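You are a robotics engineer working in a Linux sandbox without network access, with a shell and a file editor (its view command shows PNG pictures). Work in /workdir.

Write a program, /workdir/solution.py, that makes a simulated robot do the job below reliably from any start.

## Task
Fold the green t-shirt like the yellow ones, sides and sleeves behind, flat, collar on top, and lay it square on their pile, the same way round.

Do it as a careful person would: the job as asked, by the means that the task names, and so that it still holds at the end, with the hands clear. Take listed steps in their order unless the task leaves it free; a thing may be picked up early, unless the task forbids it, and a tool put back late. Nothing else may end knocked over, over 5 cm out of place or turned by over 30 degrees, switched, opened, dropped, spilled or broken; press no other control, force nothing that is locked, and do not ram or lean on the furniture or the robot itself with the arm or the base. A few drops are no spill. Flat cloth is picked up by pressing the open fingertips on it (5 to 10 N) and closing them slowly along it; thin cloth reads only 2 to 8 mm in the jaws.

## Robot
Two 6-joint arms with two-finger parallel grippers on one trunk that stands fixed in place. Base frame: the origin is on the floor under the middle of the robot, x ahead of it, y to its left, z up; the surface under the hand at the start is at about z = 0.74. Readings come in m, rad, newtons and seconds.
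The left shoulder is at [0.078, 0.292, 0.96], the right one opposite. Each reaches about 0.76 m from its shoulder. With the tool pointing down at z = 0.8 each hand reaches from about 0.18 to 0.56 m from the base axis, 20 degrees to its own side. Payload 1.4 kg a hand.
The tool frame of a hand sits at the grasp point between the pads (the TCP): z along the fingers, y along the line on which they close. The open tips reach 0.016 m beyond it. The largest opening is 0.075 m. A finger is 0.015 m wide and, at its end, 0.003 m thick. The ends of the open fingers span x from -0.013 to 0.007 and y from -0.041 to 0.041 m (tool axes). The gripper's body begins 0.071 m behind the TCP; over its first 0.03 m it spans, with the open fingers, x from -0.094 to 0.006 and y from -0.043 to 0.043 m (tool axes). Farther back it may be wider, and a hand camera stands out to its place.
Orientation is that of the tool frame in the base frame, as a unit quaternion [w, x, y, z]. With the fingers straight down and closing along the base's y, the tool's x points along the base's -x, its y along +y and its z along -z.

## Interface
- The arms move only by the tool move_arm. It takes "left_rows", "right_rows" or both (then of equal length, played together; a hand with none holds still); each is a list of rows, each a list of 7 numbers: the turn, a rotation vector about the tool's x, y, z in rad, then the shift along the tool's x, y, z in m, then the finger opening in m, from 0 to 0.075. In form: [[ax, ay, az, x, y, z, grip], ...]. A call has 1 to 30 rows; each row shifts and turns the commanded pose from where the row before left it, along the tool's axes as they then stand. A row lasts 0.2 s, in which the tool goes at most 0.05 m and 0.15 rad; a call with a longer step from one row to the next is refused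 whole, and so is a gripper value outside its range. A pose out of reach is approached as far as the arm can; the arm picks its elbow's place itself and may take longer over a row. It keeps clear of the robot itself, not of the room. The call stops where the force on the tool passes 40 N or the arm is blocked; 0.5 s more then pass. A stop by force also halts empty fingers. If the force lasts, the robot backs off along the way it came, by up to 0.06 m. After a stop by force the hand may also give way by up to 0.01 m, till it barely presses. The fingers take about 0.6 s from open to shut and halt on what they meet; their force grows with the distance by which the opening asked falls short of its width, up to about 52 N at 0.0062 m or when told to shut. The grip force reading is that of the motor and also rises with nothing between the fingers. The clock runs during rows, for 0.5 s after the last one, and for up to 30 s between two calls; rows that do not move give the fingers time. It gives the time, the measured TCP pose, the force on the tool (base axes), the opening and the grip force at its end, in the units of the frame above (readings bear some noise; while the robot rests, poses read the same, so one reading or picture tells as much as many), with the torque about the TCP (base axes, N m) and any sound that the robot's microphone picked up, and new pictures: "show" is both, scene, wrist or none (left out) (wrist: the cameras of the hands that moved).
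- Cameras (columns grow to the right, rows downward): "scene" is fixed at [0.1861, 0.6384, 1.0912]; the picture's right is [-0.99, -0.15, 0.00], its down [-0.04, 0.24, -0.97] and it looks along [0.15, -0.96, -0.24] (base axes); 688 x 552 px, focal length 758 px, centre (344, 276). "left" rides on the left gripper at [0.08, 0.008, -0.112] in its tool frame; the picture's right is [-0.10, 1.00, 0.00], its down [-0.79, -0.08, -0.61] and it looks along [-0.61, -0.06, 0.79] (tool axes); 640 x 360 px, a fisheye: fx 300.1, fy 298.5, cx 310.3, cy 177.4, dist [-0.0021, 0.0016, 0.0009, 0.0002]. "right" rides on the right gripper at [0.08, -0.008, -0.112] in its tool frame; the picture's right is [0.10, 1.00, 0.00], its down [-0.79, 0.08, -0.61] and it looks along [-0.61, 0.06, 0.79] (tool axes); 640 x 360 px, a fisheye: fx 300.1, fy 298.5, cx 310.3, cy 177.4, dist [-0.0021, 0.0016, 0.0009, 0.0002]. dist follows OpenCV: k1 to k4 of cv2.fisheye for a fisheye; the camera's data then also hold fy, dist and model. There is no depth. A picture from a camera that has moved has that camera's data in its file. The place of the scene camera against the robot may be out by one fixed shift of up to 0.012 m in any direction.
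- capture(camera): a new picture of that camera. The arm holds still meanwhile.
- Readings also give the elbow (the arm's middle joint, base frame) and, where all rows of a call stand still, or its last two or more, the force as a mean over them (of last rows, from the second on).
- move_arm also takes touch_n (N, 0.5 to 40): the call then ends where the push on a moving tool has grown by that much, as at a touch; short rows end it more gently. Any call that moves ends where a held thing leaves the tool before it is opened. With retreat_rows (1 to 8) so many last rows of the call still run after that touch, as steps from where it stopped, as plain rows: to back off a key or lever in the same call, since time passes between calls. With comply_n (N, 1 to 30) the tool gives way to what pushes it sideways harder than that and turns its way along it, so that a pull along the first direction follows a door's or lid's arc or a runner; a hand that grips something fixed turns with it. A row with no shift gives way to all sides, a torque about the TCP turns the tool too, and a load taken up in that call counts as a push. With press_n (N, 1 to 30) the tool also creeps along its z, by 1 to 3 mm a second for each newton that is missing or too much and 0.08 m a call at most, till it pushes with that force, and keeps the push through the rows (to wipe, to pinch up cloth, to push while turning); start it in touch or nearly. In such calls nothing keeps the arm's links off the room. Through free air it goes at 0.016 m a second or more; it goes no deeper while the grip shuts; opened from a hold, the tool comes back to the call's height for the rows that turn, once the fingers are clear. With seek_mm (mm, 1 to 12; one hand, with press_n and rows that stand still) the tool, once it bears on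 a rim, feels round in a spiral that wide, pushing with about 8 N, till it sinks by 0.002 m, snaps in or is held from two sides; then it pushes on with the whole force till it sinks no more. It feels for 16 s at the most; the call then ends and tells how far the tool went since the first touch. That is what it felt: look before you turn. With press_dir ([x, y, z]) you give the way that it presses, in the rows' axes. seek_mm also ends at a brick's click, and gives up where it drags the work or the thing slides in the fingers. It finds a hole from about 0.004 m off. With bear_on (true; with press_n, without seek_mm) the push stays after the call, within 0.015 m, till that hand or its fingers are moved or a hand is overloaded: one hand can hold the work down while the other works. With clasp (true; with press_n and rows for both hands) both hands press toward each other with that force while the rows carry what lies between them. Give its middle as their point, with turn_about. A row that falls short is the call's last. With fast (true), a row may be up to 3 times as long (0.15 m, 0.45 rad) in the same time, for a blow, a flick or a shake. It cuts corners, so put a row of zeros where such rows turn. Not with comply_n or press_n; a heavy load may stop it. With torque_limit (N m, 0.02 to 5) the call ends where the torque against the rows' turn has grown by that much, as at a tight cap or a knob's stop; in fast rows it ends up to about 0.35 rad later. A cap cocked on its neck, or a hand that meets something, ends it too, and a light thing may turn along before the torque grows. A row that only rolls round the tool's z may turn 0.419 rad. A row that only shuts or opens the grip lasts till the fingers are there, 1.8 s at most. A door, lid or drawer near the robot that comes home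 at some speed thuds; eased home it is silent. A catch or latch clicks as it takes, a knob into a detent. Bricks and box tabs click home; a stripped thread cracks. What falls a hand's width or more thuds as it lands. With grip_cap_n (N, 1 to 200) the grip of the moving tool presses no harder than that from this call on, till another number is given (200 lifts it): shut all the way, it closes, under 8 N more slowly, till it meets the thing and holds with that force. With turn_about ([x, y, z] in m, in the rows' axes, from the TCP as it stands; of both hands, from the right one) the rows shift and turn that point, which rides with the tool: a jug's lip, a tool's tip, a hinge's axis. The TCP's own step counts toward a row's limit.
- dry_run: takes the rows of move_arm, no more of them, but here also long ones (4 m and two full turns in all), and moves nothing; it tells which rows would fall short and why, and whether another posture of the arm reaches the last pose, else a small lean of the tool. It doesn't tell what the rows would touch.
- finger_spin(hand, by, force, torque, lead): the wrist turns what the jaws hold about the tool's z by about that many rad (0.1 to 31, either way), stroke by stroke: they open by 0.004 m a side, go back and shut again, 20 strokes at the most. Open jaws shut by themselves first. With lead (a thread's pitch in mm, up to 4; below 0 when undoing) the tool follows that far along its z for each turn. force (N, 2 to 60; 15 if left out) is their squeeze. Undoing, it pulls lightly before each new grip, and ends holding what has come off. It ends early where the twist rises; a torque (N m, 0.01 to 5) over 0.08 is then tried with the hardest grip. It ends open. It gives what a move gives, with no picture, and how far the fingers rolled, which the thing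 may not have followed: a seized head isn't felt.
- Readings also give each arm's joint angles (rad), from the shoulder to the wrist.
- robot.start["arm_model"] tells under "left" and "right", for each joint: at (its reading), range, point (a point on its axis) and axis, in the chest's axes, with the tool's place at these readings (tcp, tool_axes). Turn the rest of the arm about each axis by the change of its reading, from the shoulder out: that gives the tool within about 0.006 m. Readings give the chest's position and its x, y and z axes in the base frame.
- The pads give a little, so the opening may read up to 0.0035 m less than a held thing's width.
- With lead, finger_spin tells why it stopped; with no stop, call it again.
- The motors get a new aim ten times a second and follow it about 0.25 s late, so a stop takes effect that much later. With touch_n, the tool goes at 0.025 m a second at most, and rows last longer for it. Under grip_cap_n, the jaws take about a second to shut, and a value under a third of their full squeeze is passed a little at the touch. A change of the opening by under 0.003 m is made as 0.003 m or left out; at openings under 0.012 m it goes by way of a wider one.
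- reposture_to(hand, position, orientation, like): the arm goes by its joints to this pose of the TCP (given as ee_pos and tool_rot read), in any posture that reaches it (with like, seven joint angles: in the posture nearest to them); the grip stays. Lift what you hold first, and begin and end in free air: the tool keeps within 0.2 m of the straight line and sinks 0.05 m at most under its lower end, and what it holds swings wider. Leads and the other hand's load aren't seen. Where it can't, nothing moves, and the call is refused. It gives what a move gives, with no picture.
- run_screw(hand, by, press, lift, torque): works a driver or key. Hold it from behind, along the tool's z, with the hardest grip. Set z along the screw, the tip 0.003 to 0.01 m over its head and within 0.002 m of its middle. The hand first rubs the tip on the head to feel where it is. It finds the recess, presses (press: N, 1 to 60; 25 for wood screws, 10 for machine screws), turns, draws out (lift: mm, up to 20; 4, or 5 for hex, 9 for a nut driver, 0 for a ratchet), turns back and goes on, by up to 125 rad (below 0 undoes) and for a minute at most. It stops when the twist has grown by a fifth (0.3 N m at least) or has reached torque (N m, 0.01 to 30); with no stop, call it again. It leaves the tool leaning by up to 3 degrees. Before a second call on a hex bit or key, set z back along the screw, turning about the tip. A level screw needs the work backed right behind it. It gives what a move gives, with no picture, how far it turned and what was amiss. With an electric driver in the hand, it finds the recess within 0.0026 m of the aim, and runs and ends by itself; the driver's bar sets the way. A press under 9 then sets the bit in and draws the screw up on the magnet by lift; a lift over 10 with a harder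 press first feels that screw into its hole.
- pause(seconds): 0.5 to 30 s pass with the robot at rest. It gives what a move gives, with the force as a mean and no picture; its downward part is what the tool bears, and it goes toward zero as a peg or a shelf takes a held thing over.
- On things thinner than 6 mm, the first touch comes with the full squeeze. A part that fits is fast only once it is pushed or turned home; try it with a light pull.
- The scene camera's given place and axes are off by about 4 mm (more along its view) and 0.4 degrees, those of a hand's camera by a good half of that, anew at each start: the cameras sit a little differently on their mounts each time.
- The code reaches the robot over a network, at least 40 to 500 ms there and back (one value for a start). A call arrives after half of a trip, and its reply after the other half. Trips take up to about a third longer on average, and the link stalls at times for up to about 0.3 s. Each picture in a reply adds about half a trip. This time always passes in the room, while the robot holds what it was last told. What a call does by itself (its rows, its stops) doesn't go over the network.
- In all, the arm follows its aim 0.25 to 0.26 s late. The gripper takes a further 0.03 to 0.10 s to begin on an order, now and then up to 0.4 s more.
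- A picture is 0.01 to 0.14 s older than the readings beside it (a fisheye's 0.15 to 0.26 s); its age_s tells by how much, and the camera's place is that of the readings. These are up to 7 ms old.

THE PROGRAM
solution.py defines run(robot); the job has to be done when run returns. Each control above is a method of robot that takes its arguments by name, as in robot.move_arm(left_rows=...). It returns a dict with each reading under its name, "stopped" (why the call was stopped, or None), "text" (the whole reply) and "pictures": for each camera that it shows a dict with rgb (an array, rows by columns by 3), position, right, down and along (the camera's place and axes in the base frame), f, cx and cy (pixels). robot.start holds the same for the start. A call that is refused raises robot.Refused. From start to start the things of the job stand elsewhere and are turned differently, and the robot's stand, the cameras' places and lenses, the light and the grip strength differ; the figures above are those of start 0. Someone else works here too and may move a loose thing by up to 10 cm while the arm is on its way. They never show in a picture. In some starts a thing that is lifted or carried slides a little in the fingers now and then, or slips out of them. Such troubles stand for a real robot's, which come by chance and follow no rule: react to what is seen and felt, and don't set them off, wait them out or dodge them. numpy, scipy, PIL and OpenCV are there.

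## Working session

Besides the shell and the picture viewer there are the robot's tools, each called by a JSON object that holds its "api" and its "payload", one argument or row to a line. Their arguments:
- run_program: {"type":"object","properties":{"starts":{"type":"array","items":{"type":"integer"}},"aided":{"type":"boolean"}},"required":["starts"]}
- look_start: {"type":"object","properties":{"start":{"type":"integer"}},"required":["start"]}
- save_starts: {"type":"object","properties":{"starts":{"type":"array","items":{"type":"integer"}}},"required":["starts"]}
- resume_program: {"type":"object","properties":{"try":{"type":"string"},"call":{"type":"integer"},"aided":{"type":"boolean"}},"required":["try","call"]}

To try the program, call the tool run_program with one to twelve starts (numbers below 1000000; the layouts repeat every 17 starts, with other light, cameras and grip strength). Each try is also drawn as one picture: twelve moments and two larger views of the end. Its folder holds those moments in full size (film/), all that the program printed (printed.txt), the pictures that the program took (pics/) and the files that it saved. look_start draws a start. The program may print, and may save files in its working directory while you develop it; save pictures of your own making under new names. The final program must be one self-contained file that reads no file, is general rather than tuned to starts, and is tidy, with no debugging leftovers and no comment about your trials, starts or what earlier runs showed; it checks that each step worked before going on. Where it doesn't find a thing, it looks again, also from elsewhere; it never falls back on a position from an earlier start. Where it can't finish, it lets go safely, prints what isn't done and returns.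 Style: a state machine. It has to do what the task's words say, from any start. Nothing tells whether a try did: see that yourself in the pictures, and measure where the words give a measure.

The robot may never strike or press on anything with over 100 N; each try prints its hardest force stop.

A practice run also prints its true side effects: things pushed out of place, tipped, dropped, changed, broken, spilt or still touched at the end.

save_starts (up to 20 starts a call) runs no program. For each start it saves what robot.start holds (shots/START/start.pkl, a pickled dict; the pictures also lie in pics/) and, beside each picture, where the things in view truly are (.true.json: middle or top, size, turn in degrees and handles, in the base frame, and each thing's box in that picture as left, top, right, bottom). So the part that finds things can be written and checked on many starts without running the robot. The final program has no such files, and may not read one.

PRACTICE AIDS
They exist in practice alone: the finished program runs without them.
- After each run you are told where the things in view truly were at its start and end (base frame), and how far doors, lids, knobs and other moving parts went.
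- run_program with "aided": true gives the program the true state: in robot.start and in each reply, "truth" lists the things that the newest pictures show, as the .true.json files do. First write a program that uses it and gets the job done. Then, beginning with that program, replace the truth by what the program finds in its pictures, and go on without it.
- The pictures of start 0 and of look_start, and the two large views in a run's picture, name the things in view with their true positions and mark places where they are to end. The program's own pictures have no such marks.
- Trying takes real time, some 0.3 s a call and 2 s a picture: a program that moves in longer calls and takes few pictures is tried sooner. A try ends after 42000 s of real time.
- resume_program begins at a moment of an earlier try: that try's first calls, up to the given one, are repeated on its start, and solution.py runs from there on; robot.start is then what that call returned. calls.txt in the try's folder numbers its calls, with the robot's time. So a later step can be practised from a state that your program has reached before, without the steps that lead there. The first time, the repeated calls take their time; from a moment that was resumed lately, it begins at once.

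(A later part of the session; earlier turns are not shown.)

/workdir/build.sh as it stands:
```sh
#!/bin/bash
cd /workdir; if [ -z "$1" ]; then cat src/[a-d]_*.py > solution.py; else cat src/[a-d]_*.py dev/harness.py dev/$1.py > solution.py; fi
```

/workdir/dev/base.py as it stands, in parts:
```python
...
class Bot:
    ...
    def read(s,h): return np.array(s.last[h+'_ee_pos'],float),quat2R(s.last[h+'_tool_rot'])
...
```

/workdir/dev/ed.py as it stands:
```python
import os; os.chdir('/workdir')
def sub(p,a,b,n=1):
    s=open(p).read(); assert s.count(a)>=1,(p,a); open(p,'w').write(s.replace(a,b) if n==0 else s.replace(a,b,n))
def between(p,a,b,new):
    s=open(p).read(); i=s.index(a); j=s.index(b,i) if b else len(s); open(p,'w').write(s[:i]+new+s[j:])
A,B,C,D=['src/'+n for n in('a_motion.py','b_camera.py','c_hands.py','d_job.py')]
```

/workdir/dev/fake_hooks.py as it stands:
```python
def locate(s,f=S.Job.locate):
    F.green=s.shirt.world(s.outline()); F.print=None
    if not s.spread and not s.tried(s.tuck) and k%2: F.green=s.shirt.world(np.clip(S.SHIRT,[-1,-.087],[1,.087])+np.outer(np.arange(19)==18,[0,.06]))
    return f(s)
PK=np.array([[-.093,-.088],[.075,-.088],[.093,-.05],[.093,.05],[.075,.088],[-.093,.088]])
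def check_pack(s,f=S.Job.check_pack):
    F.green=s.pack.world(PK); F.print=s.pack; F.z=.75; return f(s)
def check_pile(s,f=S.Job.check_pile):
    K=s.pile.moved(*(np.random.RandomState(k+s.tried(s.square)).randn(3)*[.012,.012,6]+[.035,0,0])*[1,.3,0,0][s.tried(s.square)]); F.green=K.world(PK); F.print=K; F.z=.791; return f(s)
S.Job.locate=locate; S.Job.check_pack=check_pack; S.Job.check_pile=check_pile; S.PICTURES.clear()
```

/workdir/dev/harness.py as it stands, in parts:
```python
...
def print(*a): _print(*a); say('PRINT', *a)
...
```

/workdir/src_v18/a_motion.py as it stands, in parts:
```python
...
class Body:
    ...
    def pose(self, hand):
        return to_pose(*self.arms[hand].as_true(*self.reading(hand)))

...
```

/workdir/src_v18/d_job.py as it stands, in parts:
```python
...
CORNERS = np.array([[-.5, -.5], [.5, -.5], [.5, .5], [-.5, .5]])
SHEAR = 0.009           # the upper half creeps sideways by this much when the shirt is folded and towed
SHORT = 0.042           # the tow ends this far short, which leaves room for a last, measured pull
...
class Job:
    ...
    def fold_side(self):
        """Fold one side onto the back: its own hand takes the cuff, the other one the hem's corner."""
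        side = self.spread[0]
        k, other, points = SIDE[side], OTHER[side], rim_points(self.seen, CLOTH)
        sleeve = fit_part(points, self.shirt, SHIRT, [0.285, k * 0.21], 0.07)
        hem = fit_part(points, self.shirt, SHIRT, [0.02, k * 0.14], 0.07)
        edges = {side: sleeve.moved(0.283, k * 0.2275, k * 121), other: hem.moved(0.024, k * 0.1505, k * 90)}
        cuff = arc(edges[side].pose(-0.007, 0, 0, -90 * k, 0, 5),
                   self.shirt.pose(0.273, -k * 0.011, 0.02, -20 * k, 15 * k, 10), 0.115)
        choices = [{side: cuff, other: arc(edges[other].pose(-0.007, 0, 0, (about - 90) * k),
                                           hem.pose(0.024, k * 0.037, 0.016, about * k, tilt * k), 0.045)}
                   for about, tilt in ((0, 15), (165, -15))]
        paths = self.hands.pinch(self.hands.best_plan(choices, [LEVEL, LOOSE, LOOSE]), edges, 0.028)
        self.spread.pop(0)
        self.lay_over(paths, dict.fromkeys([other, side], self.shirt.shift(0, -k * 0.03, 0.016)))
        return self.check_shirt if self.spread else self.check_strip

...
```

View /workdir/dev/v033.png

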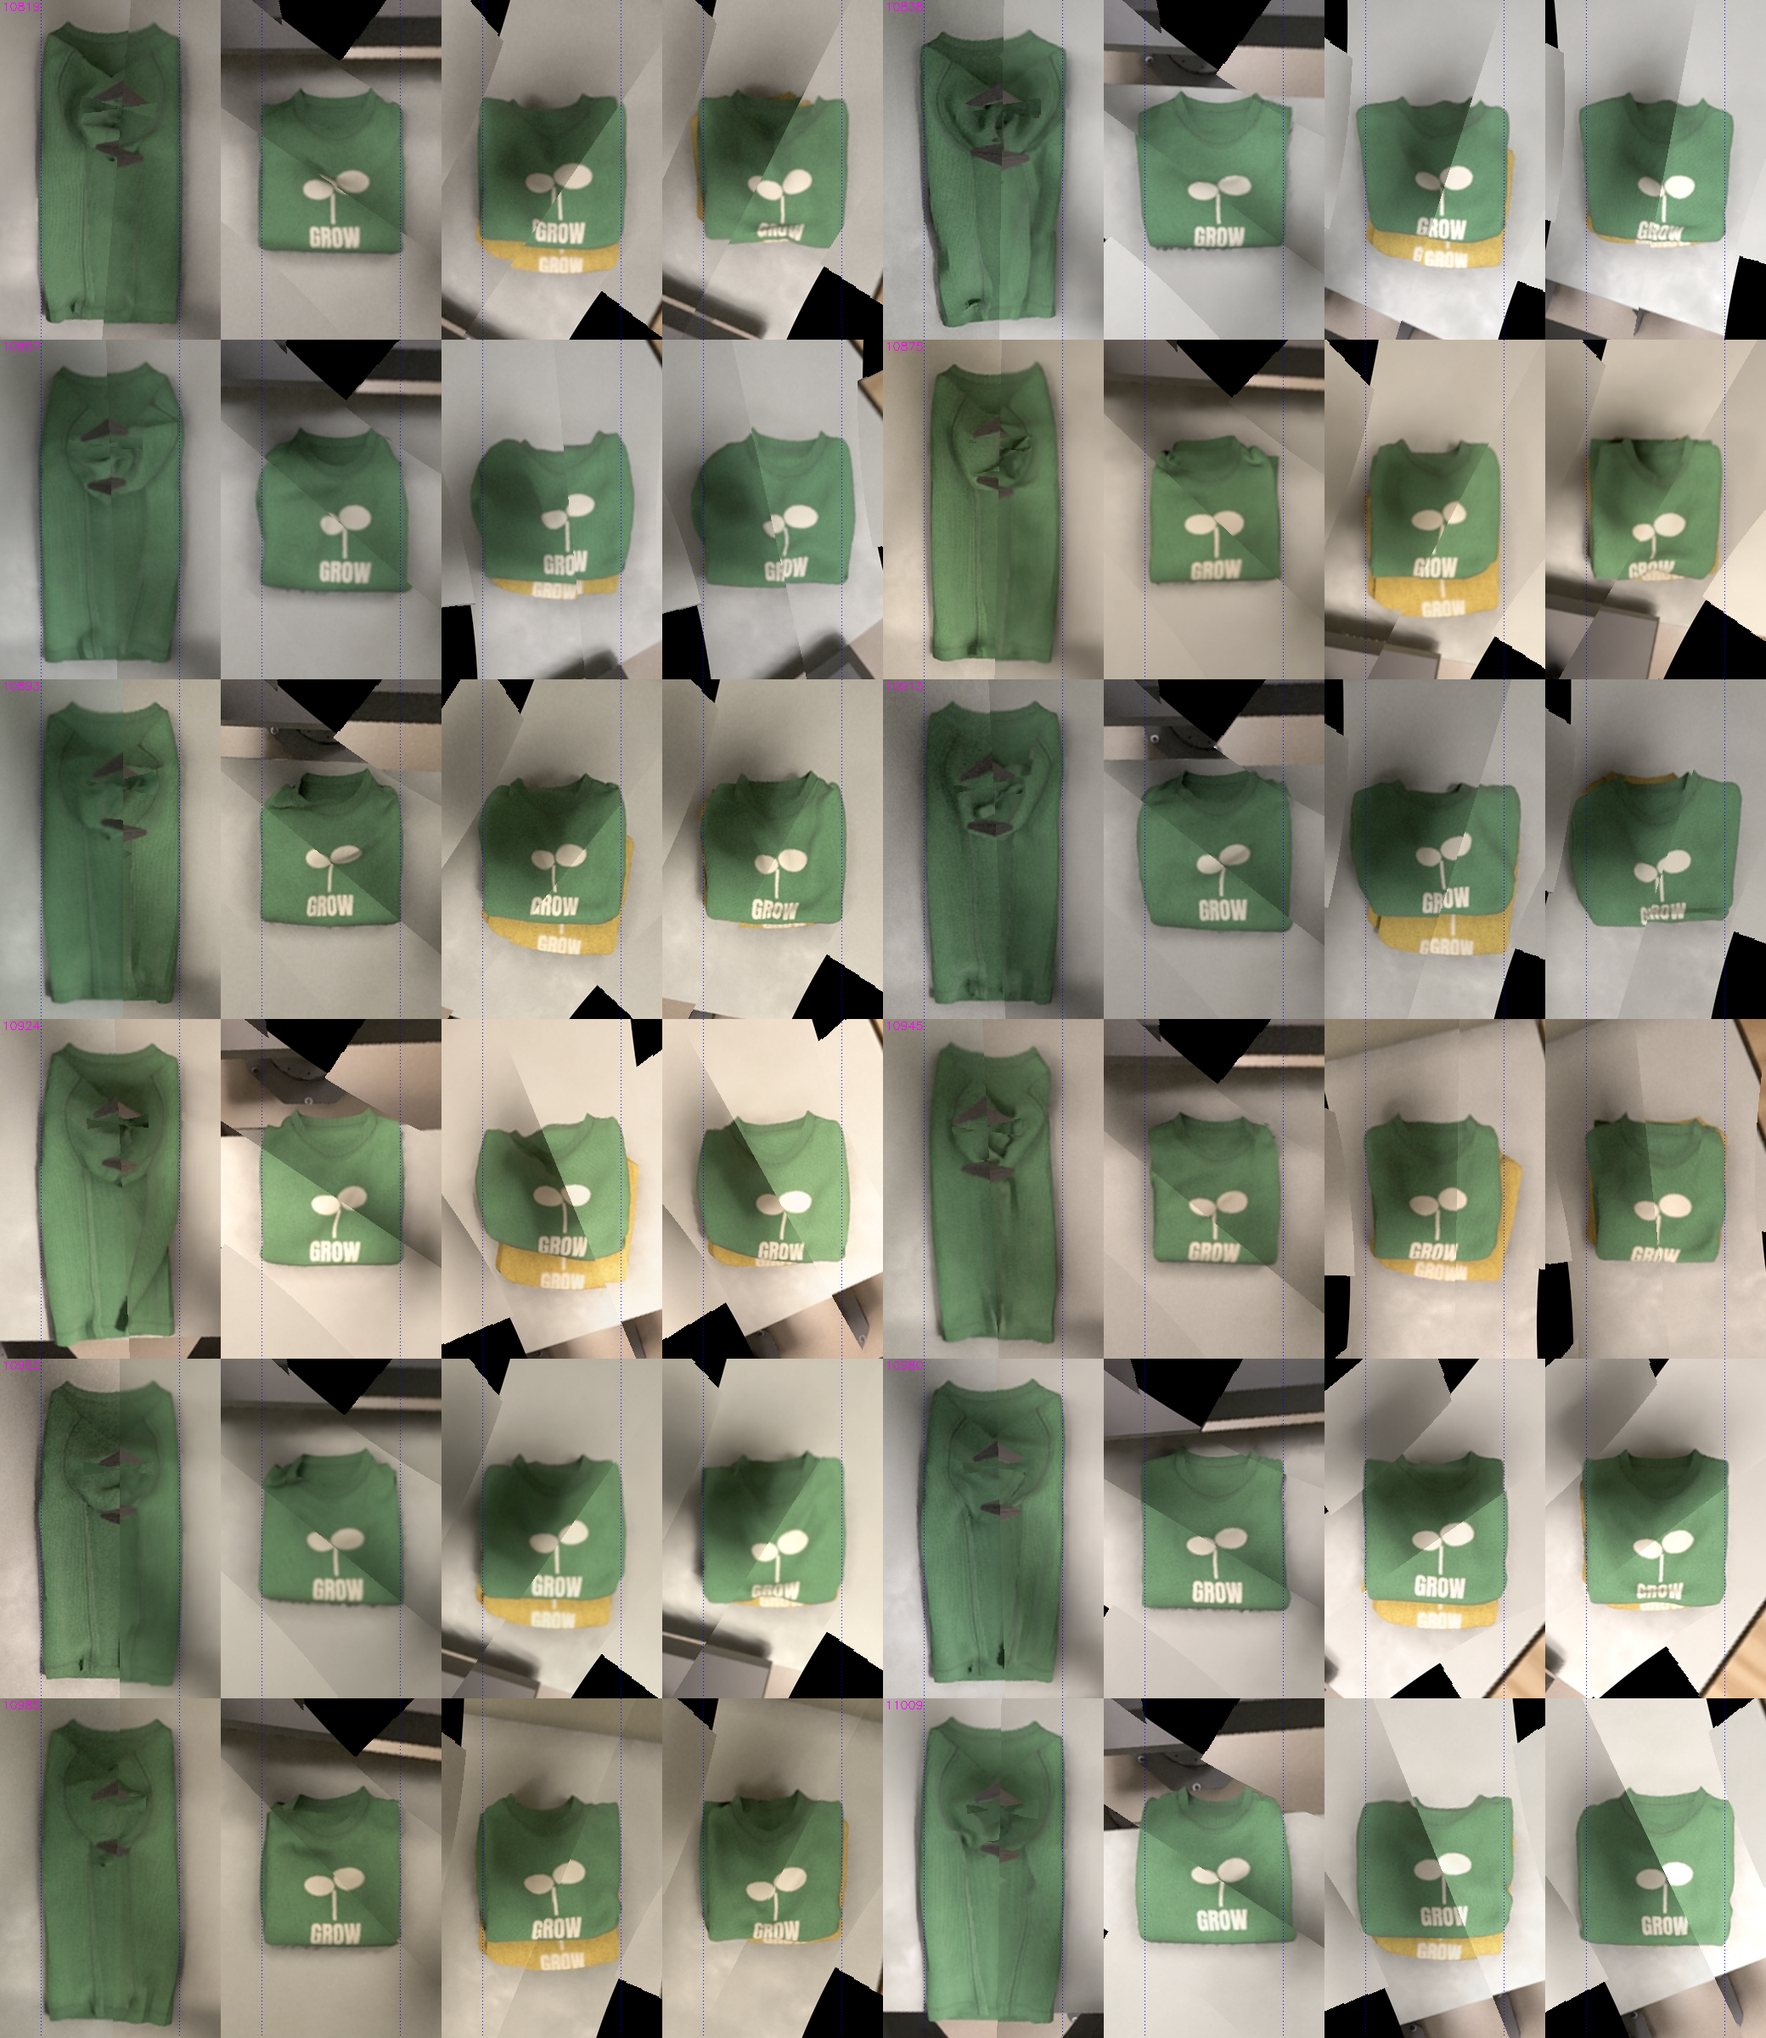

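```bash
cd /workdir && for r in runs/032_* runs/033_*; do echo -n "$r L$(( ${r##*start} % 17 )): "; cat $r/printed.txt | tr '\n' ' '; echo; done; ls runs/033_start10913; cd dev; cat c46.py; OMP_NUM_THREADS=1 timeout 500 python c46.py 032,033 all
```

```text
runs/032_start10608 L0: Done: the folded shirt lies square on the pile. It measures 18.2 by 18.7 cm; its edges are up to 1.0 cm off the pile's. 
runs/032_start10626 L1: Done: the folded shirt lies square on the pile. It measures 18.4 by 19.0 cm; its edges are up to 1.2 cm off the pile's. 
runs/032_start10644 L2: Done: the folded shirt lies square on the pile. It measures 18.2 by 19.0 cm; its edges are up to 1.2 cm off the pile's. 
runs/032_start10662 L3: Done: the folded shirt lies square on the pile. It measures 18.4 by 19.0 cm; its edges are up to 0.8 cm off the pile's. 
runs/032_start10680 L4: fold_half: the shoulders did not get over, and were laid back Done: the folded shirt lies square on the pile. It measures 17.3 by 19.3 cm; its edges are up to 0.8 cm off the pile's. 
runs/032_start10698 L5: Done: the folded shirt lies square on the pile. It measures 18.5 by 19.5 cm; its edges are up to 1.1 cm off the pile's. 
runs/032_start10716 L6: Done: the folded shirt lies square on the pile. It measures 19.0 by 19.6 cm; its edges are up to 1.4 cm off the pile's. 
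runs/032_start10735 L8: Done: the folded shirt lies square on the pile. It measures 18.8 by 19.7 cm; its edges are up to 0.9 cm off the pile's. 
runs/032_start10754 L10: Done: the folded shirt lies square on the pile. It measures 20.4 by 21.1 cm; its edges are up to 1.6 cm off the pile's. 
runs/032_start10775 L14: Done: the folded shirt lies square on the pile. It measures 18.1 by 19.3 cm; its edges are up to 1.4 cm off the pile's. 
runs/032_start10793 L15: Done: the folded shirt lies square on the pile. It measures 17.1 by 18.8 cm; its edges are up to 1.6 cm off the pile's. 
runs/032_start10809 L14: Done: the folded shirt lies square on the pile. It measures 19.6 by 19.0 cm; its edges are up to 0.9 cm off the pile's. 
runs/033_start10819 L7: Done: the folded shirt lies square on the pile. It measures 17.5 by 18.8 cm; its edges are up to 2.0 cm off the pile's. 
runs/033_start10838 L9: Done: the folded shirt lies square on the pile. It measures 18.4 by 18.4 cm; its edges are up to 1.1 cm off the pile's. 
runs/033_start10857 L11: Not done: the folded shirt lies on the pile, but does not match it. It measures 21.3 by 19.2 cm; its edges are up to 2.0 cm off the pile's. 
runs/033_start10875 L12: Done: the folded shirt lies square on the pile. It measures 17.2 by 18.0 cm; its edges are up to 1.7 cm off the pile's. 
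runs/033_start10893 L13: Done: the folded shirt lies square on the pile. It measures 19.0 by 19.0 cm; its edges are up to 0.8 cm off the pile's. 
runs/033_start10913 L16: Not done: the folded shirt lies on the pile, but does not match it. It measures 21.2 by 19.2 cm; its edges are up to 2.2 cm off the pile's. 
runs/033_start10924 L10: Done: the folded shirt lies square on the pile. It measures 19.7 by 18.6 cm; its edges are up to 1.5 cm off the pile's. 
runs/033_start10945 L14: Done: the folded shirt lies square on the pile. It measures 17.7 by 19.1 cm; its edges are up to 1.9 cm off the pile's. 
runs/033_start10952 L4: Done: the folded shirt lies square on the pile. It measures 18.7 by 19.3 cm; its edges are up to 0.9 cm off the pile's. 
runs/033_start10980 L15: Done: the folded shirt lies square on the pile. It measures 18.8 by 20.0 cm; its edges are up to 0.9 cm off the pile's. 
runs/033_start10985 L3: Done: the folded shirt lies square on the pile. It measures 17.6 by 18.7 cm; its edges are up to 1.2 cm off the pile's. 
runs/033_start11009 L10: Done: the folded shirt lies square on the pile. It measures 20.4 by 19.7 cm; its edges are up to 1.4 cm off the pile's. 
cal2.pkl
calls.txt
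film
film.png
pics
printed.txt
solution.py
from lib2 import *
for r in runs2(sys.argv[1],sys.argv[2]):
    D=load2(r); Q0=Q=D['pile']; txt=''
    for pair in D['rounds'][3:]:
        W=D['V'](pair[0],.075)+D['V'](pair[1],.075); K,size=find_pack(W,Q,PILE_TOP+.01); Q=follow_pile(W,Q)
        P=Q0.local(np.vstack([v.ground(v.rims['under green'],PILE_RIM) for v in W])); P=P[(abs(P[:,1])<.05)&(P[:,0]<0)&(P[:,0]>-.16)]
        txt+=' > %3.0f %3.0f %3.0f (%3.0fx%3.0f) pile %s y%s'%(*Q.local(K.origin)*1000,wrapped(K.heading-Q.heading),*size*1000,(Q0.local(Q.origin)*1000).round().astype(int),int(np.median(P[:,0])*1000) if len(P) else '-')
    print('L%2d'%(no(r)%17),no(r),txt,flush=True)
L 0 10608  >  27  20   9 (182x182) pile [-2 -1] y-77 >  -2  -1  -1 (185x181) pile [-2  1] y-
L 1 10626  >  28  12   6 (184x188) pile [-1 -1] y-79 >   4  -2  -3 (192x182) pile [-1  1] y-93
L 2 10644  >  33   5   5 (191x182) pile [-4  0] y-80 >   3   2  -3 (189x181) pile [-4  0] y-
L 3 10662  >  38  12   3 (171x183) pile [-10  -1] y-87 >   2   1  -1 (188x183) pile [-10  -1] y-104
L 4 10680  >  25   6  10 (186x177) pile [-2  3] y-88 >   5  -1  -0 (192x172) pile [-2  3] y-
L 5 10698  >  25   7   4 (193x189) pile [-1 -3] y-81 >  -1  -4  -2 (194x185) pile [1 2] y-
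L 6 10716  >  27  -8   3 (188x186) pile [-5  4] y-81 >   6   3   3 (196x189) pile [-5  4] y-
L 8 10735  >  27  18   9 (200x189) pile [ 0 -3] y-78 >  -3   4  -0 (196x186) pile [ 0 -3] y-
L10 10754  >  26  14   3 (172x200) pile [-3  4] y-80 >   4   1   2 (211x204) pile [-3  4] y-
L14 10775  >  13  17   7 (188x179) pile [-3 -3] y-96 >  -8  -7   1 (192x180) pile [-3  6] y-
L15 10793  >  41   5  -5 (170x173) pile [-4 -3] y-80 >   5  -8  -1 (186x171) pile [-3 -1] y-99
L14 10809  >  19  14   7 (183x194) pile [-1 -1] y-80 >  -4   1  -0 (189x196) pile [-1 -1] y-
L 7 10819  >  34   6   3 (189x172) pile [-6 -5] y-82 >  -9 -13  -3 (188x175) pile [-4  6] y-
L 9 10838  >  27  10   5 (178x186) pile [-2  1] y-76 >   3   0  -1 (183x184) pile [-2  1] y-94
L11 10857  >  13  12   6 (181x211) pile [-2  1] y-94 >  -1  -1  -1 (190x212) pile [-2  1] y-
L12 10875  >  41  -1  -2 (173x168) pile [-1  1] y-75 >   8   3   3 (184x170) pile [-1  1] y-94 >  -6  -0  -1 (180x172) pile [-1  1] y-
L13 10893  >  32  17   9 (193x189) pile [-1 -1] y-80 >   2   1  -2 (189x187) pile [-1 -1] y-
L16 10913  >  40  15   2 (169x207) pile [-18  -7] y-97 >   2   9   2 (190x208) pile [-18  -7] y- > -13  -5  -1 (192x212) pile [-8  1] y-
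L10 10924  >  27  20   5 (176x197) pile [0 3] y-77 >  -2  -3  -2 (185x197) pile [0 3] y-97
L14 10945  >  16  21   9 (186x173) pile [0 0] y-80 > -11  -2   2 (190x177) pile [0 6] y-
L 4 10952  >  31  -1   4 (183x190) pile [-2  3] y-77 >   3   0   1 (190x186) pile [-2  3] y-
L15 10980  >  30   5   3 (193x184) pile [-4 -2] y-81 >   7  -0  -1 (198x186) pile [-4 -2] y-100
L 3 10985  >  36  -5  -3 (187x178) pile [-5  0] y-78 >   1   8   1 (186x176) pile [-5 -1] y-
L10 11009  >  17  13   5 (178x203) pile [-1  0] y-93 >   1  -2   0 (196x202) pile [-1  0] y-
```

```bash
cd /workdir && python - <<'E'
exec(open('dev/ed.py').read())
sub(D,'''SHEAR = 0.009 ''','''CUFF_OVER = {"right": 0.024, "left": 0.017}     # how far past the shirt's middle each cuff is laid
SHEAR = 0.009 ''')
sub(D,'self.shirt.pose(0.273, -k * 0.011, 0.02,','self.shirt.pose(0.273, -k * CUFF_OVER[side], 0.02,')
sub(D,'hem.pose(0.024, k * 0.037, 0.016,','hem.pose(0.024, k * 0.034, 0.016,')
E
diff -r src src_v18; ./build.sh e17; cat dev/fake.py | head -70; cd /workdir; time (OMP_NUM_THREADS=1 timeout 550 python dev/fake.py 10 11 2>&1 | tail -20)
```

```text
diff -r src/d_job.py src_v18/d_job.py
9d8
< CUFF_OVER = {"right": 0.024, "left": 0.017}     # how far past the shirt's middle each cuff is laid
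170c169
<                    self.shirt.pose(0.273, -k * CUFF_OVER[side], 0.02, -20 * k, 15 * k, 10), 0.115)
---
>                    self.shirt.pose(0.273, -k * 0.011, 0.02, -20 * k, 15 * k, 10), 0.115)
172c171
<                                            hem.pose(0.024, k * 0.034, 0.016, about * k, tilt * k), 0.045)}
---
>                                            hem.pose(0.024, k * 0.037, 0.016, about * k, tilt * k), 0.045)}
"""Kinematics-only stand-in for the robot with drawn pictures of an ideal cloth, to catch errors before a real try."""
import sys,os,pickle,json,time,numpy as np,cv2
sys.path.insert(0,'/workdir')
import solution as S
from scipy.spatial.transform import Rotation as Rot
HANDS=S.HANDS; quat2R=lambda q:Rot.from_quat([*q[1:],q[0]]).as_matrix()
def shirt_truth(t):
    c=np.array(t['own_corners']+[t['neck']])[:,:2]; M=np.array([[0,-.1507],[0,.1507],[.306,.2303],[.306,-.2303],[.385,0]])
    a=M-M.mean(0); b=c-c.mean(0); ang=np.arctan2((a[:,0]*b[:,1]-a[:,1]*b[:,0]).sum(),(a*b).sum()); return S.Spot(*c.mean(0),np.degrees(ang)).moved(*-M.mean(0))
class Fake:
    class Refused(Exception): pass
    z=.742; print=None
    def __init__(s,k):
        s.far={}
        s.start=pickle.load(open(f'/workdir/shots/{k%17}/start.pkl','rb'))
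        T=s.start['truth']=sum([json.load(open(f'/workdir/shots/{k%17}/pics/000_{c}.true.json'))['things'] for c in('right','left','scene')],[]); s.cur=dict(s.start)
        s.green=shirt_truth([t for t in T if 'green' in t['name']][0]).world(S.SHIRT); y=[t for t in T if 'yellow' in t['name'] and t['centre'][2]>.76][0]; s.Q=S.Spot(*y['centre'][:2],y['yaw']+90)
        b=S.Body(s); s.V={h:S.View(b,h,s.start['pictures'][h]) for h in HANDS}; px=np.dstack(np.meshgrid(np.arange(640.),np.arange(360.))).reshape(-1,2); s.rays={h:v.rays(px) for h,v in s.V.items()}
        s.start['pictures']={h:s.draw(h) for h in HANDS}
    def draw(s,h):
        v=s.V[h]; v.place,v.frame=np.array(s.cur[h+'_ee_pos']),quat2R(s.cur[h+'_tool_rot']); im=np.full((360,640,3),(190,185,180),np.uint8)
        pr=[[-.08,-.03],[-.02,-.03],[-.02,.03],[-.08,.03]]
        for poly,z,c in sorted([(s.green,s.z,(60,110,65)),(s.Q.world(S.FOLDED),.771,(210,170,70)),(s.Q.world(pr),.772,(230,225,220))]+([(s.print.world(pr),s.z+.001,(230,225,220))] if s.print else []),key=lambda a:a[1]):
            m=cv2.fillPoly(np.zeros((2000,2000),np.uint8),[((poly+1)*1000).astype(np.int32)],1); g=((v.ground(s.rays[h],z)[:,:2]+1)*1000).astype(np.float32).reshape(360,640,2)
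            im[cv2.remap(m,g[...,0],g[...,1],cv2.INTER_NEAREST)>0]=c
        p,a=v.camera(); return dict(v.picture,rgb=im,position=p,right=a[:,0],down=a[:,1],along=a[:,2])
    def move_arm(s,**kw):
        c=dict(s.cur)
        for h in HANDS:
            rows=kw.get(h+'_rows')
            if not rows: continue
            assert len(rows)<=30; json.dumps(rows)
            p=np.array(c[h+'_ee_pos']); R=quat2R(c[h+'_tool_rot'])
            for r in rows:
                assert np.linalg.norm(r[:3])<=0.15*(3 if kw.get('fast') else 1) and np.linalg.norm(r[3:6])<=0.05*(3 if kw.get('fast') else 1) and 0<=r[6]<=0.075,r
                p=p+R@r[3:6]; R=R@S.turn(r[:3]); x=(p+S.ALL_CORNERS@R.T)[:,0].max(); t=S.tag().split('.')[0][:-1]; s.far[t]=max(s.far.get(t,0),round(x,3))
            if 'press_n' in kw: p=p+R[:,2]*.004; c[h+'_wrist_force']=[0,0,7.]
            q=Rot.from_matrix(R).as_quat(); c[h+'_ee_pos']=list(p); c[h+'_tool_rot']=[q[3],*q[:3]]; c[h+'_gripper_width']=max(r[6],0.004); c[h+'_grasp_force']=30.*(r[6]<.003); n=len(rows)
        c['time']+=0.2*n+0.8; s.cur=c; c['pictures']={h:s.draw(h) for h in HANDS if kw.get(h+'_rows') and kw.get('show')}; return c
    def capture(s,camera): return {'pictures':{camera:s.draw(camera)},'truth':s.cur['truth'],'stopped':None}
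    def pause(s,seconds): return s.cur
if __name__=='__main__':
    exec(open('/workdir/dev/fake_hooks.py').read())
    def bp(s,c,l,f=S.Body.plan):
        r=f(s,c,l); S.say('  COST',S.tag(),round(r[1],1)); return r
    S.Body.plan=bp; S.Spy.save=lambda s:None
    for k in map(int,sys.argv[1:]):
        d=f'/tmp/fake/start{k}'; os.makedirs(d,exist_ok=True); os.chdir(d); S._out=None; t=time.process_time()
        F=Fake(k); S.run(F); T=open('say.txt').read().split('\n'); print(k,k%17,'t=%.0f cpu=%.0f'%(F.cur['time'],time.process_time()-t),{t:float(x) for t,x in F.far.items() if x>.69},[l[:30] for l in T if 'PRINT' in l][:3],' '.join(':'.join(l.split()[1:]) for l in T if 'COST' in l and float(l.split()[-1])>12))
Done: the folded shirt lies square on the pile. It measures 17.9 by 18.8 cm; its edges are up to 0.7 cm off the pile's.
10 10 t=157 cpu=17 {} ['PRINT Done: the folded shirt l'] fold_side2.best_plan:12.9 tow1:15.9
Done: the folded shirt lies square on the pile. It measures 17.7 by 18.8 cm; its edges are up to 0.7 cm off the pile's.
11 11 t=174 cpu=14 {} ['PRINT Done: the folded shirt l'] 
real	0m32.317s
user	0m29.987s
sys	0m1.328s
```

```bash
cd /workdir && ./build.sh && cp -r src src_v19 && awk 'length>120' solution.py | wc -l && python -c "
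import solution
L=[10,11,16,14,12,4,3,10,11,16,9,15]
print([17*(648+i)+l for i,l in enumerate(L)])"; (time (for k in "0 1 2 3" "4 5 6 7" ; do :; done)) 2>/dev/null
```

```text
0
[11026, 11044, 11066, 11081, 11096, 11105, 11121, 11145, 11163, 11185, 11195, 11218]
```

{"api": "run_program", "payload": {
  "starts": [11026,11044,11066,11081,11096,11105,11121,11145,11163,11185,11195,11218]
}}

```text
start 11026: the program ran to its end; ended at 157 s after 82 calls; force stops 0; side effects: none; picture: runs/034_start11026/film.png
truly, at the start (base frame, m): green t-shirt middle [0.559, 0.112, 0.742], its own corners (two of the hem, then the upper outer ends) [[0.447, -0.116, 0.742], [0.308, 0.152, 0.743], [0.543, 0.363, 0.743], [0.755, -0.045, 0.743]], the middle of its top edge [0.719, 0.195, 0.742], 100% lying open; folded yellow t-shirt middle [0.418, -0.289, 0.77], turned -110.0 degrees; folded yellow t-shirt middle [0.421, -0.287, 0.75], turned -113.0 degrees
truly, at the end (base frame, m): green t-shirt middle [0.399, -0.281, 0.794], its own corners (two of the hem, then the upper outer ends) [[0.475, -0.297, 0.79], [0.466, -0.317, 0.79], [0.417, -0.243, 0.792], [0.401, -0.317, 0.798]], the middle of its top edge [0.497, -0.309, 0.782], 28% lying open; folded yellow t-shirt middle [0.418, -0.289, 0.77], turned -110.0 degrees; folded yellow t-shirt middle [0.421, -0.287, 0.75], turned -113.0 degrees
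Done: the folded shirt lies square on the pile. It measures 17.3 by 19.1 cm; its edges are up to 2.3 cm off the pile's.

start 11044: the program ran to its end; ended at 167 s after 82 calls; force stops 0; side effects: none; picture: runs/034_start11044/film.png
truly, at the start (base frame, m): green t-shirt middle [0.474, -0.097, 0.742], its own corners (two of the hem, then the upper outer ends) [[0.296, -0.279, 0.742], [0.247, 0.018, 0.742], [0.536, 0.146, 0.743], [0.611, -0.308, 0.743]], the middle of its top edge [0.651, -0.068, 0.742], 100% lying open; folded yellow t-shirt middle [0.362, -0.458, 0.77], turned -125.0 degrees; folded yellow t-shirt middle [0.363, -0.454, 0.75], turned -128.0 degrees
truly, at the end (base frame, m): green t-shirt middle [0.352, -0.453, 0.794], its own corners (two of the hem, then the upper outer ends) [[0.415, -0.493, 0.79], [0.387, -0.524, 0.792], [0.38, -0.466, 0.786], [0.347, -0.459, 0.795]], the middle of its top edge [0.429, -0.519, 0.782], 30% lying open; folded yellow t-shirt middle [0.362, -0.458, 0.77], turned -125.0 degrees; folded yellow t-shirt middle [0.363, -0.454, 0.75], turned -128.0 degrees
Done: the folded shirt lies square on the pile. It measures 19.2 by 19.5 cm; its edges are up to 1.1 cm off the pile's.

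start 11066: the program ran to its end; ended at 168 s after 87 calls; force stops 0; side effects: none; picture: runs/034_start11066/film.png
truly, at the start (base frame, m): green t-shirt middle [0.512, -0.011, 0.742], its own corners (two of the hem, then the upper outer ends) [[0.324, -0.182, 0.742], [0.292, 0.118, 0.742], [0.588, 0.229, 0.743], [0.636, -0.229, 0.743]], the middle of its top edge [0.691, 0.008, 0.742], 100% lying open; folded yellow t-shirt middle [0.476, -0.484, 0.77], turned -94.0 degrees; folded yellow t-shirt middle [0.481, -0.48, 0.75], turned -97.0 degrees
truly, at the end (base frame, m): green t-shirt middle [0.462, -0.483, 0.793], its own corners (two of the hem, then the upper outer ends) [[0.543, -0.469, 0.79], [0.535, -0.508, 0.794], [0.481, -0.455, 0.79], [0.471, -0.517, 0.794]], the middle of its top edge [0.558, -0.499, 0.782], 28% lying open; folded yellow t-shirt middle [0.476, -0.484, 0.77], turned -94.0 degrees; folded yellow t-shirt middle [0.481, -0.48, 0.75], turned -97.0 degrees
Done: the folded shirt lies square on the pile. It measures 17.9 by 19.1 cm; its edges are up to 1.6 cm off the pile's.

start 11081: the program ran to its end; ended at 154 s after 82 calls; force stops 0; side effects: none; picture: runs/034_start11081/film.png
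truly, at the start (base frame, m): green t-shirt middle [0.423, 0.011, 0.742], its own corners (two of the hem, then the upper outer ends) [[0.19, -0.091, 0.742], [0.256, 0.203, 0.742], [0.572, 0.214, 0.743], [0.471, -0.236, 0.743]], the middle of its top edge [0.598, -0.028, 0.742], 100% lying open; folded yellow t-shirt middle [0.488, -0.454, 0.77], turned -114.0 degrees; folded yellow t-shirt middle [0.49, -0.452, 0.75], turned -116.0 degrees
truly, at the end (base frame, m): green t-shirt middle [0.461, -0.439, 0.793], its own corners (two of the hem, then the upper outer ends) [[0.543, -0.459, 0.79], [0.527, -0.475, 0.79], [0.487, -0.42, 0.789], [0.488, -0.445, 0.8]], the middle of its top edge [0.55, -0.477, 0.783], 27% lying open; folded yellow t-shirt middle [0.488, -0.454, 0.77], turned -114.0 degrees; folded yellow t-shirt middle [0.49, -0.452, 0.75], turned -116.0 degrees
Not done: the folded shirt lies on the pile, but does not match it. It measures 16.6 by 18.9 cm; its edges are up to 3.3 cm off the pile's.

start 11096: the program ran to its end; ended at 169 s after 83 calls; force stops 0; side effects: none; picture: runs/034_start11096/film.png
truly, at the start (base frame, m): green t-shirt middle [0.449, -0.059, 0.742], its own corners (two of the hem, then the upper outer ends) [[0.257, -0.227, 0.742], [0.232, 0.073, 0.742], [0.53, 0.178, 0.743], [0.569, -0.28, 0.743]], the middle of its top edge [0.628, -0.044, 0.742], 100% lying open; folded yellow t-shirt middle [0.306, -0.401, 0.77], turned -78.0 degrees; folded yellow t-shirt middle [0.31, -0.391, 0.75], turned -80.0 degrees
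truly, at the end (base frame, m): green t-shirt middle [0.299, -0.4, 0.793], its own corners (two of the hem, then the upper outer ends) [[0.376, -0.373, 0.79], [0.381, -0.397, 0.792], [0.312, -0.418, 0.789], [0.318, -0.442, 0.797]], the middle of its top edge [0.399, -0.382, 0.782], 26% lying open; folded yellow t-shirt middle [0.306, -0.401, 0.77], turned -78.0 degrees; folded yellow t-shirt middle [0.31, -0.391, 0.75], turned -80.0 degrees
Done: the folded shirt lies square on the pile. It measures 16.8 by 19.1 cm; its edges are up to 1.1 cm off the pile's.

start 11105: the program ran to its end; ended at 156 s after 82 calls; force stops 0; side effects: none; picture: runs/034_start11105/film.png
truly, at the start (base frame, m): green t-shirt middle [0.407, 0.011, 0.742], its own corners (two of the hem, then the upper outer ends) [[0.191, -0.124, 0.742], [0.214, 0.176, 0.742], [0.525, 0.233, 0.743], [0.49, -0.227, 0.743]], the middle of its top edge [0.586, -0.003, 0.742], 100% lying open; folded yellow t-shirt middle [0.327, -0.398, 0.77], turned -76.0 degrees; folded yellow t-shirt middle [0.331, -0.388, 0.75], turned -79.0 degrees
truly, at the end (base frame, m): green t-shirt middle [0.321, -0.398, 0.793], its own corners (two of the hem, then the upper outer ends) [[0.393, -0.357, 0.79], [0.398, -0.401, 0.79], [0.365, -0.413, 0.789], [0.343, -0.415, 0.799]], the middle of its top edge [0.415, -0.381, 0.782], 28% lying open; folded yellow t-shirt middle [0.327, -0.398, 0.77], turned -76.0 degrees; folded yellow t-shirt middle [0.331, -0.388, 0.75], turned -79.0 degrees
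Done: the folded shirt lies square on the pile. It measures 17.4 by 18.6 cm; its edges are up to 1.2 cm off the pile's.

start 11121: the program ran to its end; ended at 182 s after 82 calls; force stops 0; side effects: none; picture: runs/034_start11121/film.png
truly, at the start (base frame, m): green t-shirt middle [0.45, 0.024, 0.742], its own corners (two of the hem, then the upper outer ends) [[0.278, -0.163, 0.742], [0.22, 0.132, 0.742], [0.504, 0.27, 0.743], [0.593, -0.182, 0.743]], the middle of its top edge [0.626, 0.059, 0.742], 100% lying open; folded yellow t-shirt middle [0.494, -0.439, 0.77], turned -79.0 degrees; folded yellow t-shirt middle [0.498, -0.429, 0.75], turned -82.0 degrees
truly, at the end (base frame, m): green t-shirt middle [0.478, -0.43, 0.793], its own corners (two of the hem, then the upper outer ends) [[0.554, -0.392, 0.79], [0.559, -0.427, 0.79], [0.501, -0.433, 0.788], [0.519, -0.458, 0.794]], the middle of its top edge [0.568, -0.408, 0.787], 26% lying open; folded yellow t-shirt middle [0.494, -0.439, 0.77], turned -79.0 degrees; folded yellow t-shirt middle [0.498, -0.429, 0.75], turned -82.0 degrees
Done: the folded shirt lies square on the pile. It measures 17.4 by 19.0 cm; its edges are up to 2.1 cm off the pile's.

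start 11145: the program ran to its end; ended at 155 s after 82 calls; force stops 0; side effects: none; picture: runs/034_start11145/film.png
truly, at the start (base frame, m): green t-shirt middle [0.559, 0.112, 0.742], its own corners (two of the hem, then the upper outer ends) [[0.447, -0.116, 0.742], [0.308, 0.152, 0.743], [0.543, 0.363, 0.743], [0.755, -0.046, 0.743]], the middle of its top edge [0.719, 0.195, 0.742], 100% lying open; folded yellow t-shirt middle [0.418, -0.289, 0.77], turned -110.0 degrees; folded yellow t-shirt middle [0.421, -0.287, 0.75], turned -113.0 degrees
truly, at the end (base frame, m): green t-shirt middle [0.406, -0.288, 0.794], its own corners (two of the hem, then the upper outer ends) [[0.493, -0.291, 0.79], [0.459, -0.34, 0.79], [0.424, -0.31, 0.787], [0.393, -0.285, 0.79]], the middle of its top edge [0.504, -0.327, 0.782], 29% lying open; folded yellow t-shirt middle [0.418, -0.289, 0.77], turned -110.0 degrees; folded yellow t-shirt middle [0.421, -0.287, 0.75], turned -113.0 degrees
Done: the folded shirt lies square on the pile. It measures 18.0 by 19.8 cm; its edges are up to 0.8 cm off the pile's.

start 11163: the program ran to its end; ended at 180 s after 82 calls; force stops 0; side effects: none; picture: runs/034_start11163/film.png
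truly, at the start (base frame, m): green t-shirt middle [0.474, -0.097, 0.742], its own corners (two of the hem, then the upper outer ends) [[0.296, -0.279, 0.742], [0.247, 0.018, 0.742], [0.536, 0.146, 0.743], [0.611, -0.308, 0.743]], the middle of its top edge [0.651, -0.068, 0.742], 100% lying open; folded yellow t-shirt middle [0.362, -0.458, 0.77], turned -125.0 degrees; folded yellow t-shirt middle [0.363, -0.454, 0.75], turned -128.0 degrees
truly, at the end (base frame, m): green t-shirt middle [0.359, -0.452, 0.793], its own corners (two of the hem, then the upper outer ends) [[0.423, -0.49, 0.789], [0.4, -0.515, 0.79], [0.398, -0.463, 0.793], [0.365, -0.454, 0.793]], the middle of its top edge [0.438, -0.509, 0.782], 30% lying open; folded yellow t-shirt middle [0.362, -0.458, 0.77], turned -125.0 degrees; folded yellow t-shirt middle [0.363, -0.454, 0.75], turned -128.0 degrees
Done: the folded shirt lies square on the pile. It measures 19.8 by 19.2 cm; its edges are up to 1.2 cm off the pile's.

start 11185: the program ran to its end; ended at 163 s after 82 calls; force stops 0; side effects: none; picture: runs/034_start11185/film.png
truly, at the start (base frame, m): green t-shirt middle [0.512, -0.011, 0.742], its own corners (two of the hem, then the upper outer ends) [[0.324, -0.182, 0.742], [0.292, 0.118, 0.742], [0.588, 0.229, 0.743], [0.636, -0.229, 0.743]], the middle of its top edge [0.691, 0.008, 0.742], 100% lying open; folded yellow t-shirt middle [0.476, -0.484, 0.77], turned -94.0 degrees; folded yellow t-shirt middle [0.481, -0.48, 0.75], turned -97.0 degrees
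truly, at the end (base frame, m): green t-shirt middle [0.459, -0.48, 0.794], its own corners (two of the hem, then the upper outer ends) [[0.546, -0.465, 0.789], [0.542, -0.499, 0.79], [0.469, -0.455, 0.787], [0.44, -0.481, 0.796]], the middle of its top edge [0.556, -0.492, 0.785], 28% lying open; folded yellow t-shirt middle [0.476, -0.484, 0.77], turned -94.0 degrees; folded yellow t-shirt middle [0.481, -0.48, 0.75], turned -97.0 degrees
Done: the folded shirt lies square on the pile. It measures 18.5 by 18.6 cm; its edges are up to 1.2 cm off the pile's.

start 11195: the program ran to its end; ended at 186 s after 89 calls; force stops 0; side effects: none; picture: runs/034_start11195/film.png
truly, at the start (base frame, m): green t-shirt middle [0.528, 0.131, 0.742], its own corners (two of the hem, then the upper outer ends) [[0.356, -0.057, 0.742], [0.297, 0.239, 0.742], [0.582, 0.377, 0.743], [0.672, -0.075, 0.743]], the middle of its top edge [0.704, 0.167, 0.742], 100% lying open; folded yellow t-shirt middle [0.39, -0.283, 0.77], turned -69.0 degrees; folded yellow t-shirt middle [0.392, -0.273, 0.75], turned -72.0 degrees
truly, at the end (base frame, m): green t-shirt middle [0.387, -0.283, 0.796], its own corners (two of the hem, then the upper outer ends) [[0.449, -0.243, 0.789], [0.469, -0.276, 0.791], [0.402, -0.271, 0.785], [0.383, -0.262, 0.787]], the middle of its top edge [0.485, -0.267, 0.782], 28% lying open; folded yellow t-shirt middle [0.39, -0.283, 0.77], turned -70.0 degrees; folded yellow t-shirt middle [0.392, -0.273, 0.75], turned -72.0 degrees
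Done: the folded shirt lies square on the pile. It measures 18.6 by 18.7 cm; its edges are up to 1.3 cm off the pile's.

start 11218: the program ran to its end; ended at 137 s after 82 calls; force stops 0; side effects: none; picture: runs/034_start11218/film.png
truly, at the start (base frame, m): green t-shirt middle [0.419, 0.014, 0.742], its own corners (two of the hem, then the upper outer ends) [[0.204, -0.122, 0.742], [0.225, 0.178, 0.743], [0.536, 0.236, 0.743], [0.504, -0.223, 0.743]], the middle of its top edge [0.598, 0.001, 0.742], 100% lying open; folded yellow t-shirt middle [0.39, -0.432, 0.77], turned -53.0 degrees; folded yellow t-shirt middle [0.39, -0.43, 0.75], turned -56.0 degrees
truly, at the end (base frame, m): green t-shirt middle [0.377, -0.428, 0.793], its own corners (two of the hem, then the upper outer ends) [[0.422, -0.36, 0.789], [0.443, -0.384, 0.79], [0.417, -0.45, 0.79], [0.403, -0.44, 0.803]], the middle of its top edge [0.46, -0.376, 0.783], 28% lying open; folded yellow t-shirt middle [0.39, -0.432, 0.77], turned -53.0 degrees; folded yellow t-shirt middle [0.39, -0.43, 0.75], turned -56.0 degrees
Done: the folded shirt lies square on the pile. It measures 17.3 by 19.1 cm; its edges are up to 1.2 cm off the pile's.
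```

```bash
cd /workdir/dev; export OMP_NUM_THREADS=1; IMG=1 timeout 280 python c45.py 034 all; timeout 280 python c46.py 034 all
```

```text
11026 L10 left [75 81 84 88 88 84] right [70 77 80 78 77 75] sum [145 159 164 166 165 159]  172x192 175x177 173x191
11044 L11 left [79 85 87 88 86 83] right [82 86 86 86 87 84] sum [161 170 174 174 173 167]  188x206 191x187 191x195
11066 L16 left [77 82 84 83 83 80] right [87 86 85 83 82 81] sum [164 168 169 167 166 161]  180x196 179x186 178x191
11081 L14 left [72 76 82 82 79 75] right [78 85 85 82 80 80] sum [151 161 167 164 160 154]  169x193 164x189 165x188
11096 L12 left [78 83 84 84 83 80] right [72 78 81 81 80 73] sum [151 161 165 164 163 153]  170x198 171x186 169x189
11105 L 4 left [84 84 90 91 87 84] right [80 87 89 88 87 86] sum [164 171 179 179 174 169]  181x193 176x180 174x188
11121 L 3 left [83 84 86 87 87 81] right [79 80 79 78 78 77] sum [162 164 165 165 165 158]  173x195 176x180 175x191
11145 L10 left [83 85 89 90 88 85] right [86 88 87 86 88 89] sum [169 173 176 176 177 173]  182x194 187x189 181x199
11163 L11 left [76 82 86 87 88 87] right [79 85 87 87 89 88] sum [155 168 173 174 177 175]  191x204 197x186 195x190
11185 L16 left [79 80 84 85 83 79] right [76 83 86 85 83 79] sum [155 163 169 170 166 158]  180x199 187x188 182x186
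11195 L 9 left [82 83 84 82 82 76] right [74 82 87 86 88 88] sum [156 165 171 169 170 164]  183x201 186x188 186x186
11218 L15 left [73 79 82 84 85 84] right [76 83 85 85 84 80] sum [150 163 166 169 169 165]  176x206 178x193 173x191
L10 11026  >  25  16   6 (177x175) pile [0 1] y-78 > -13   2   4 (191x173) pile [0 1] y-
L11 11044  >  18   8   5 (187x191) pile [-1  3] y-94 >  -3  -1  -3 (194x191) pile [-1  3] y-
L16 11066  >  28  14   6 (186x179) pile [-1 -1] y-78 >  -4  -8  -4 (190x178) pile [-1  4] y-
L14 11081  >  10  23  12 (189x164) pile [0 0] y-94 > -26  -0   2 (188x165) pile [0 2] y-
L12 11096  >  25   6   3 (186x171) pile [-1  1] y-81 >   3  -2  -2 (188x169) pile [-1  1] y-
L 4 11105  >  31  11   4 (180x176) pile [0 0] y-77 >   0  -0  -3 (187x175) pile [0 0] y-
L 3 11121  >  31   5   5 (180x176) pile [-2  1] y-75 >  -9  11   4 (190x175) pile [ 0 -3] y-
L10 11145  >  28   7   4 (189x187) pile [-4  3] y-89 >  -1  -4   2 (201x181) pile [-4  3] y-
L11 11163  >  20   8   4 (186x197) pile [-1  3] y-79 >  -1   3   1 (190x197) pile [-1  3] y-
L16 11185  >  19  14   8 (188x187) pile [0 0] y-81 >  -6  -4   0 (186x184) pile [0 5] y-
L 9 11195  >  20  15   6 (188x186) pile [ 0 -1] y-94 >   3   1  -3 (186x187) pile [ 0 -1] y-96
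L15 11218  >  34  -3   3 (193x178) pile [-6  1] y-81 >   4   4   2 (191x173) pile [-6  1] y-
```

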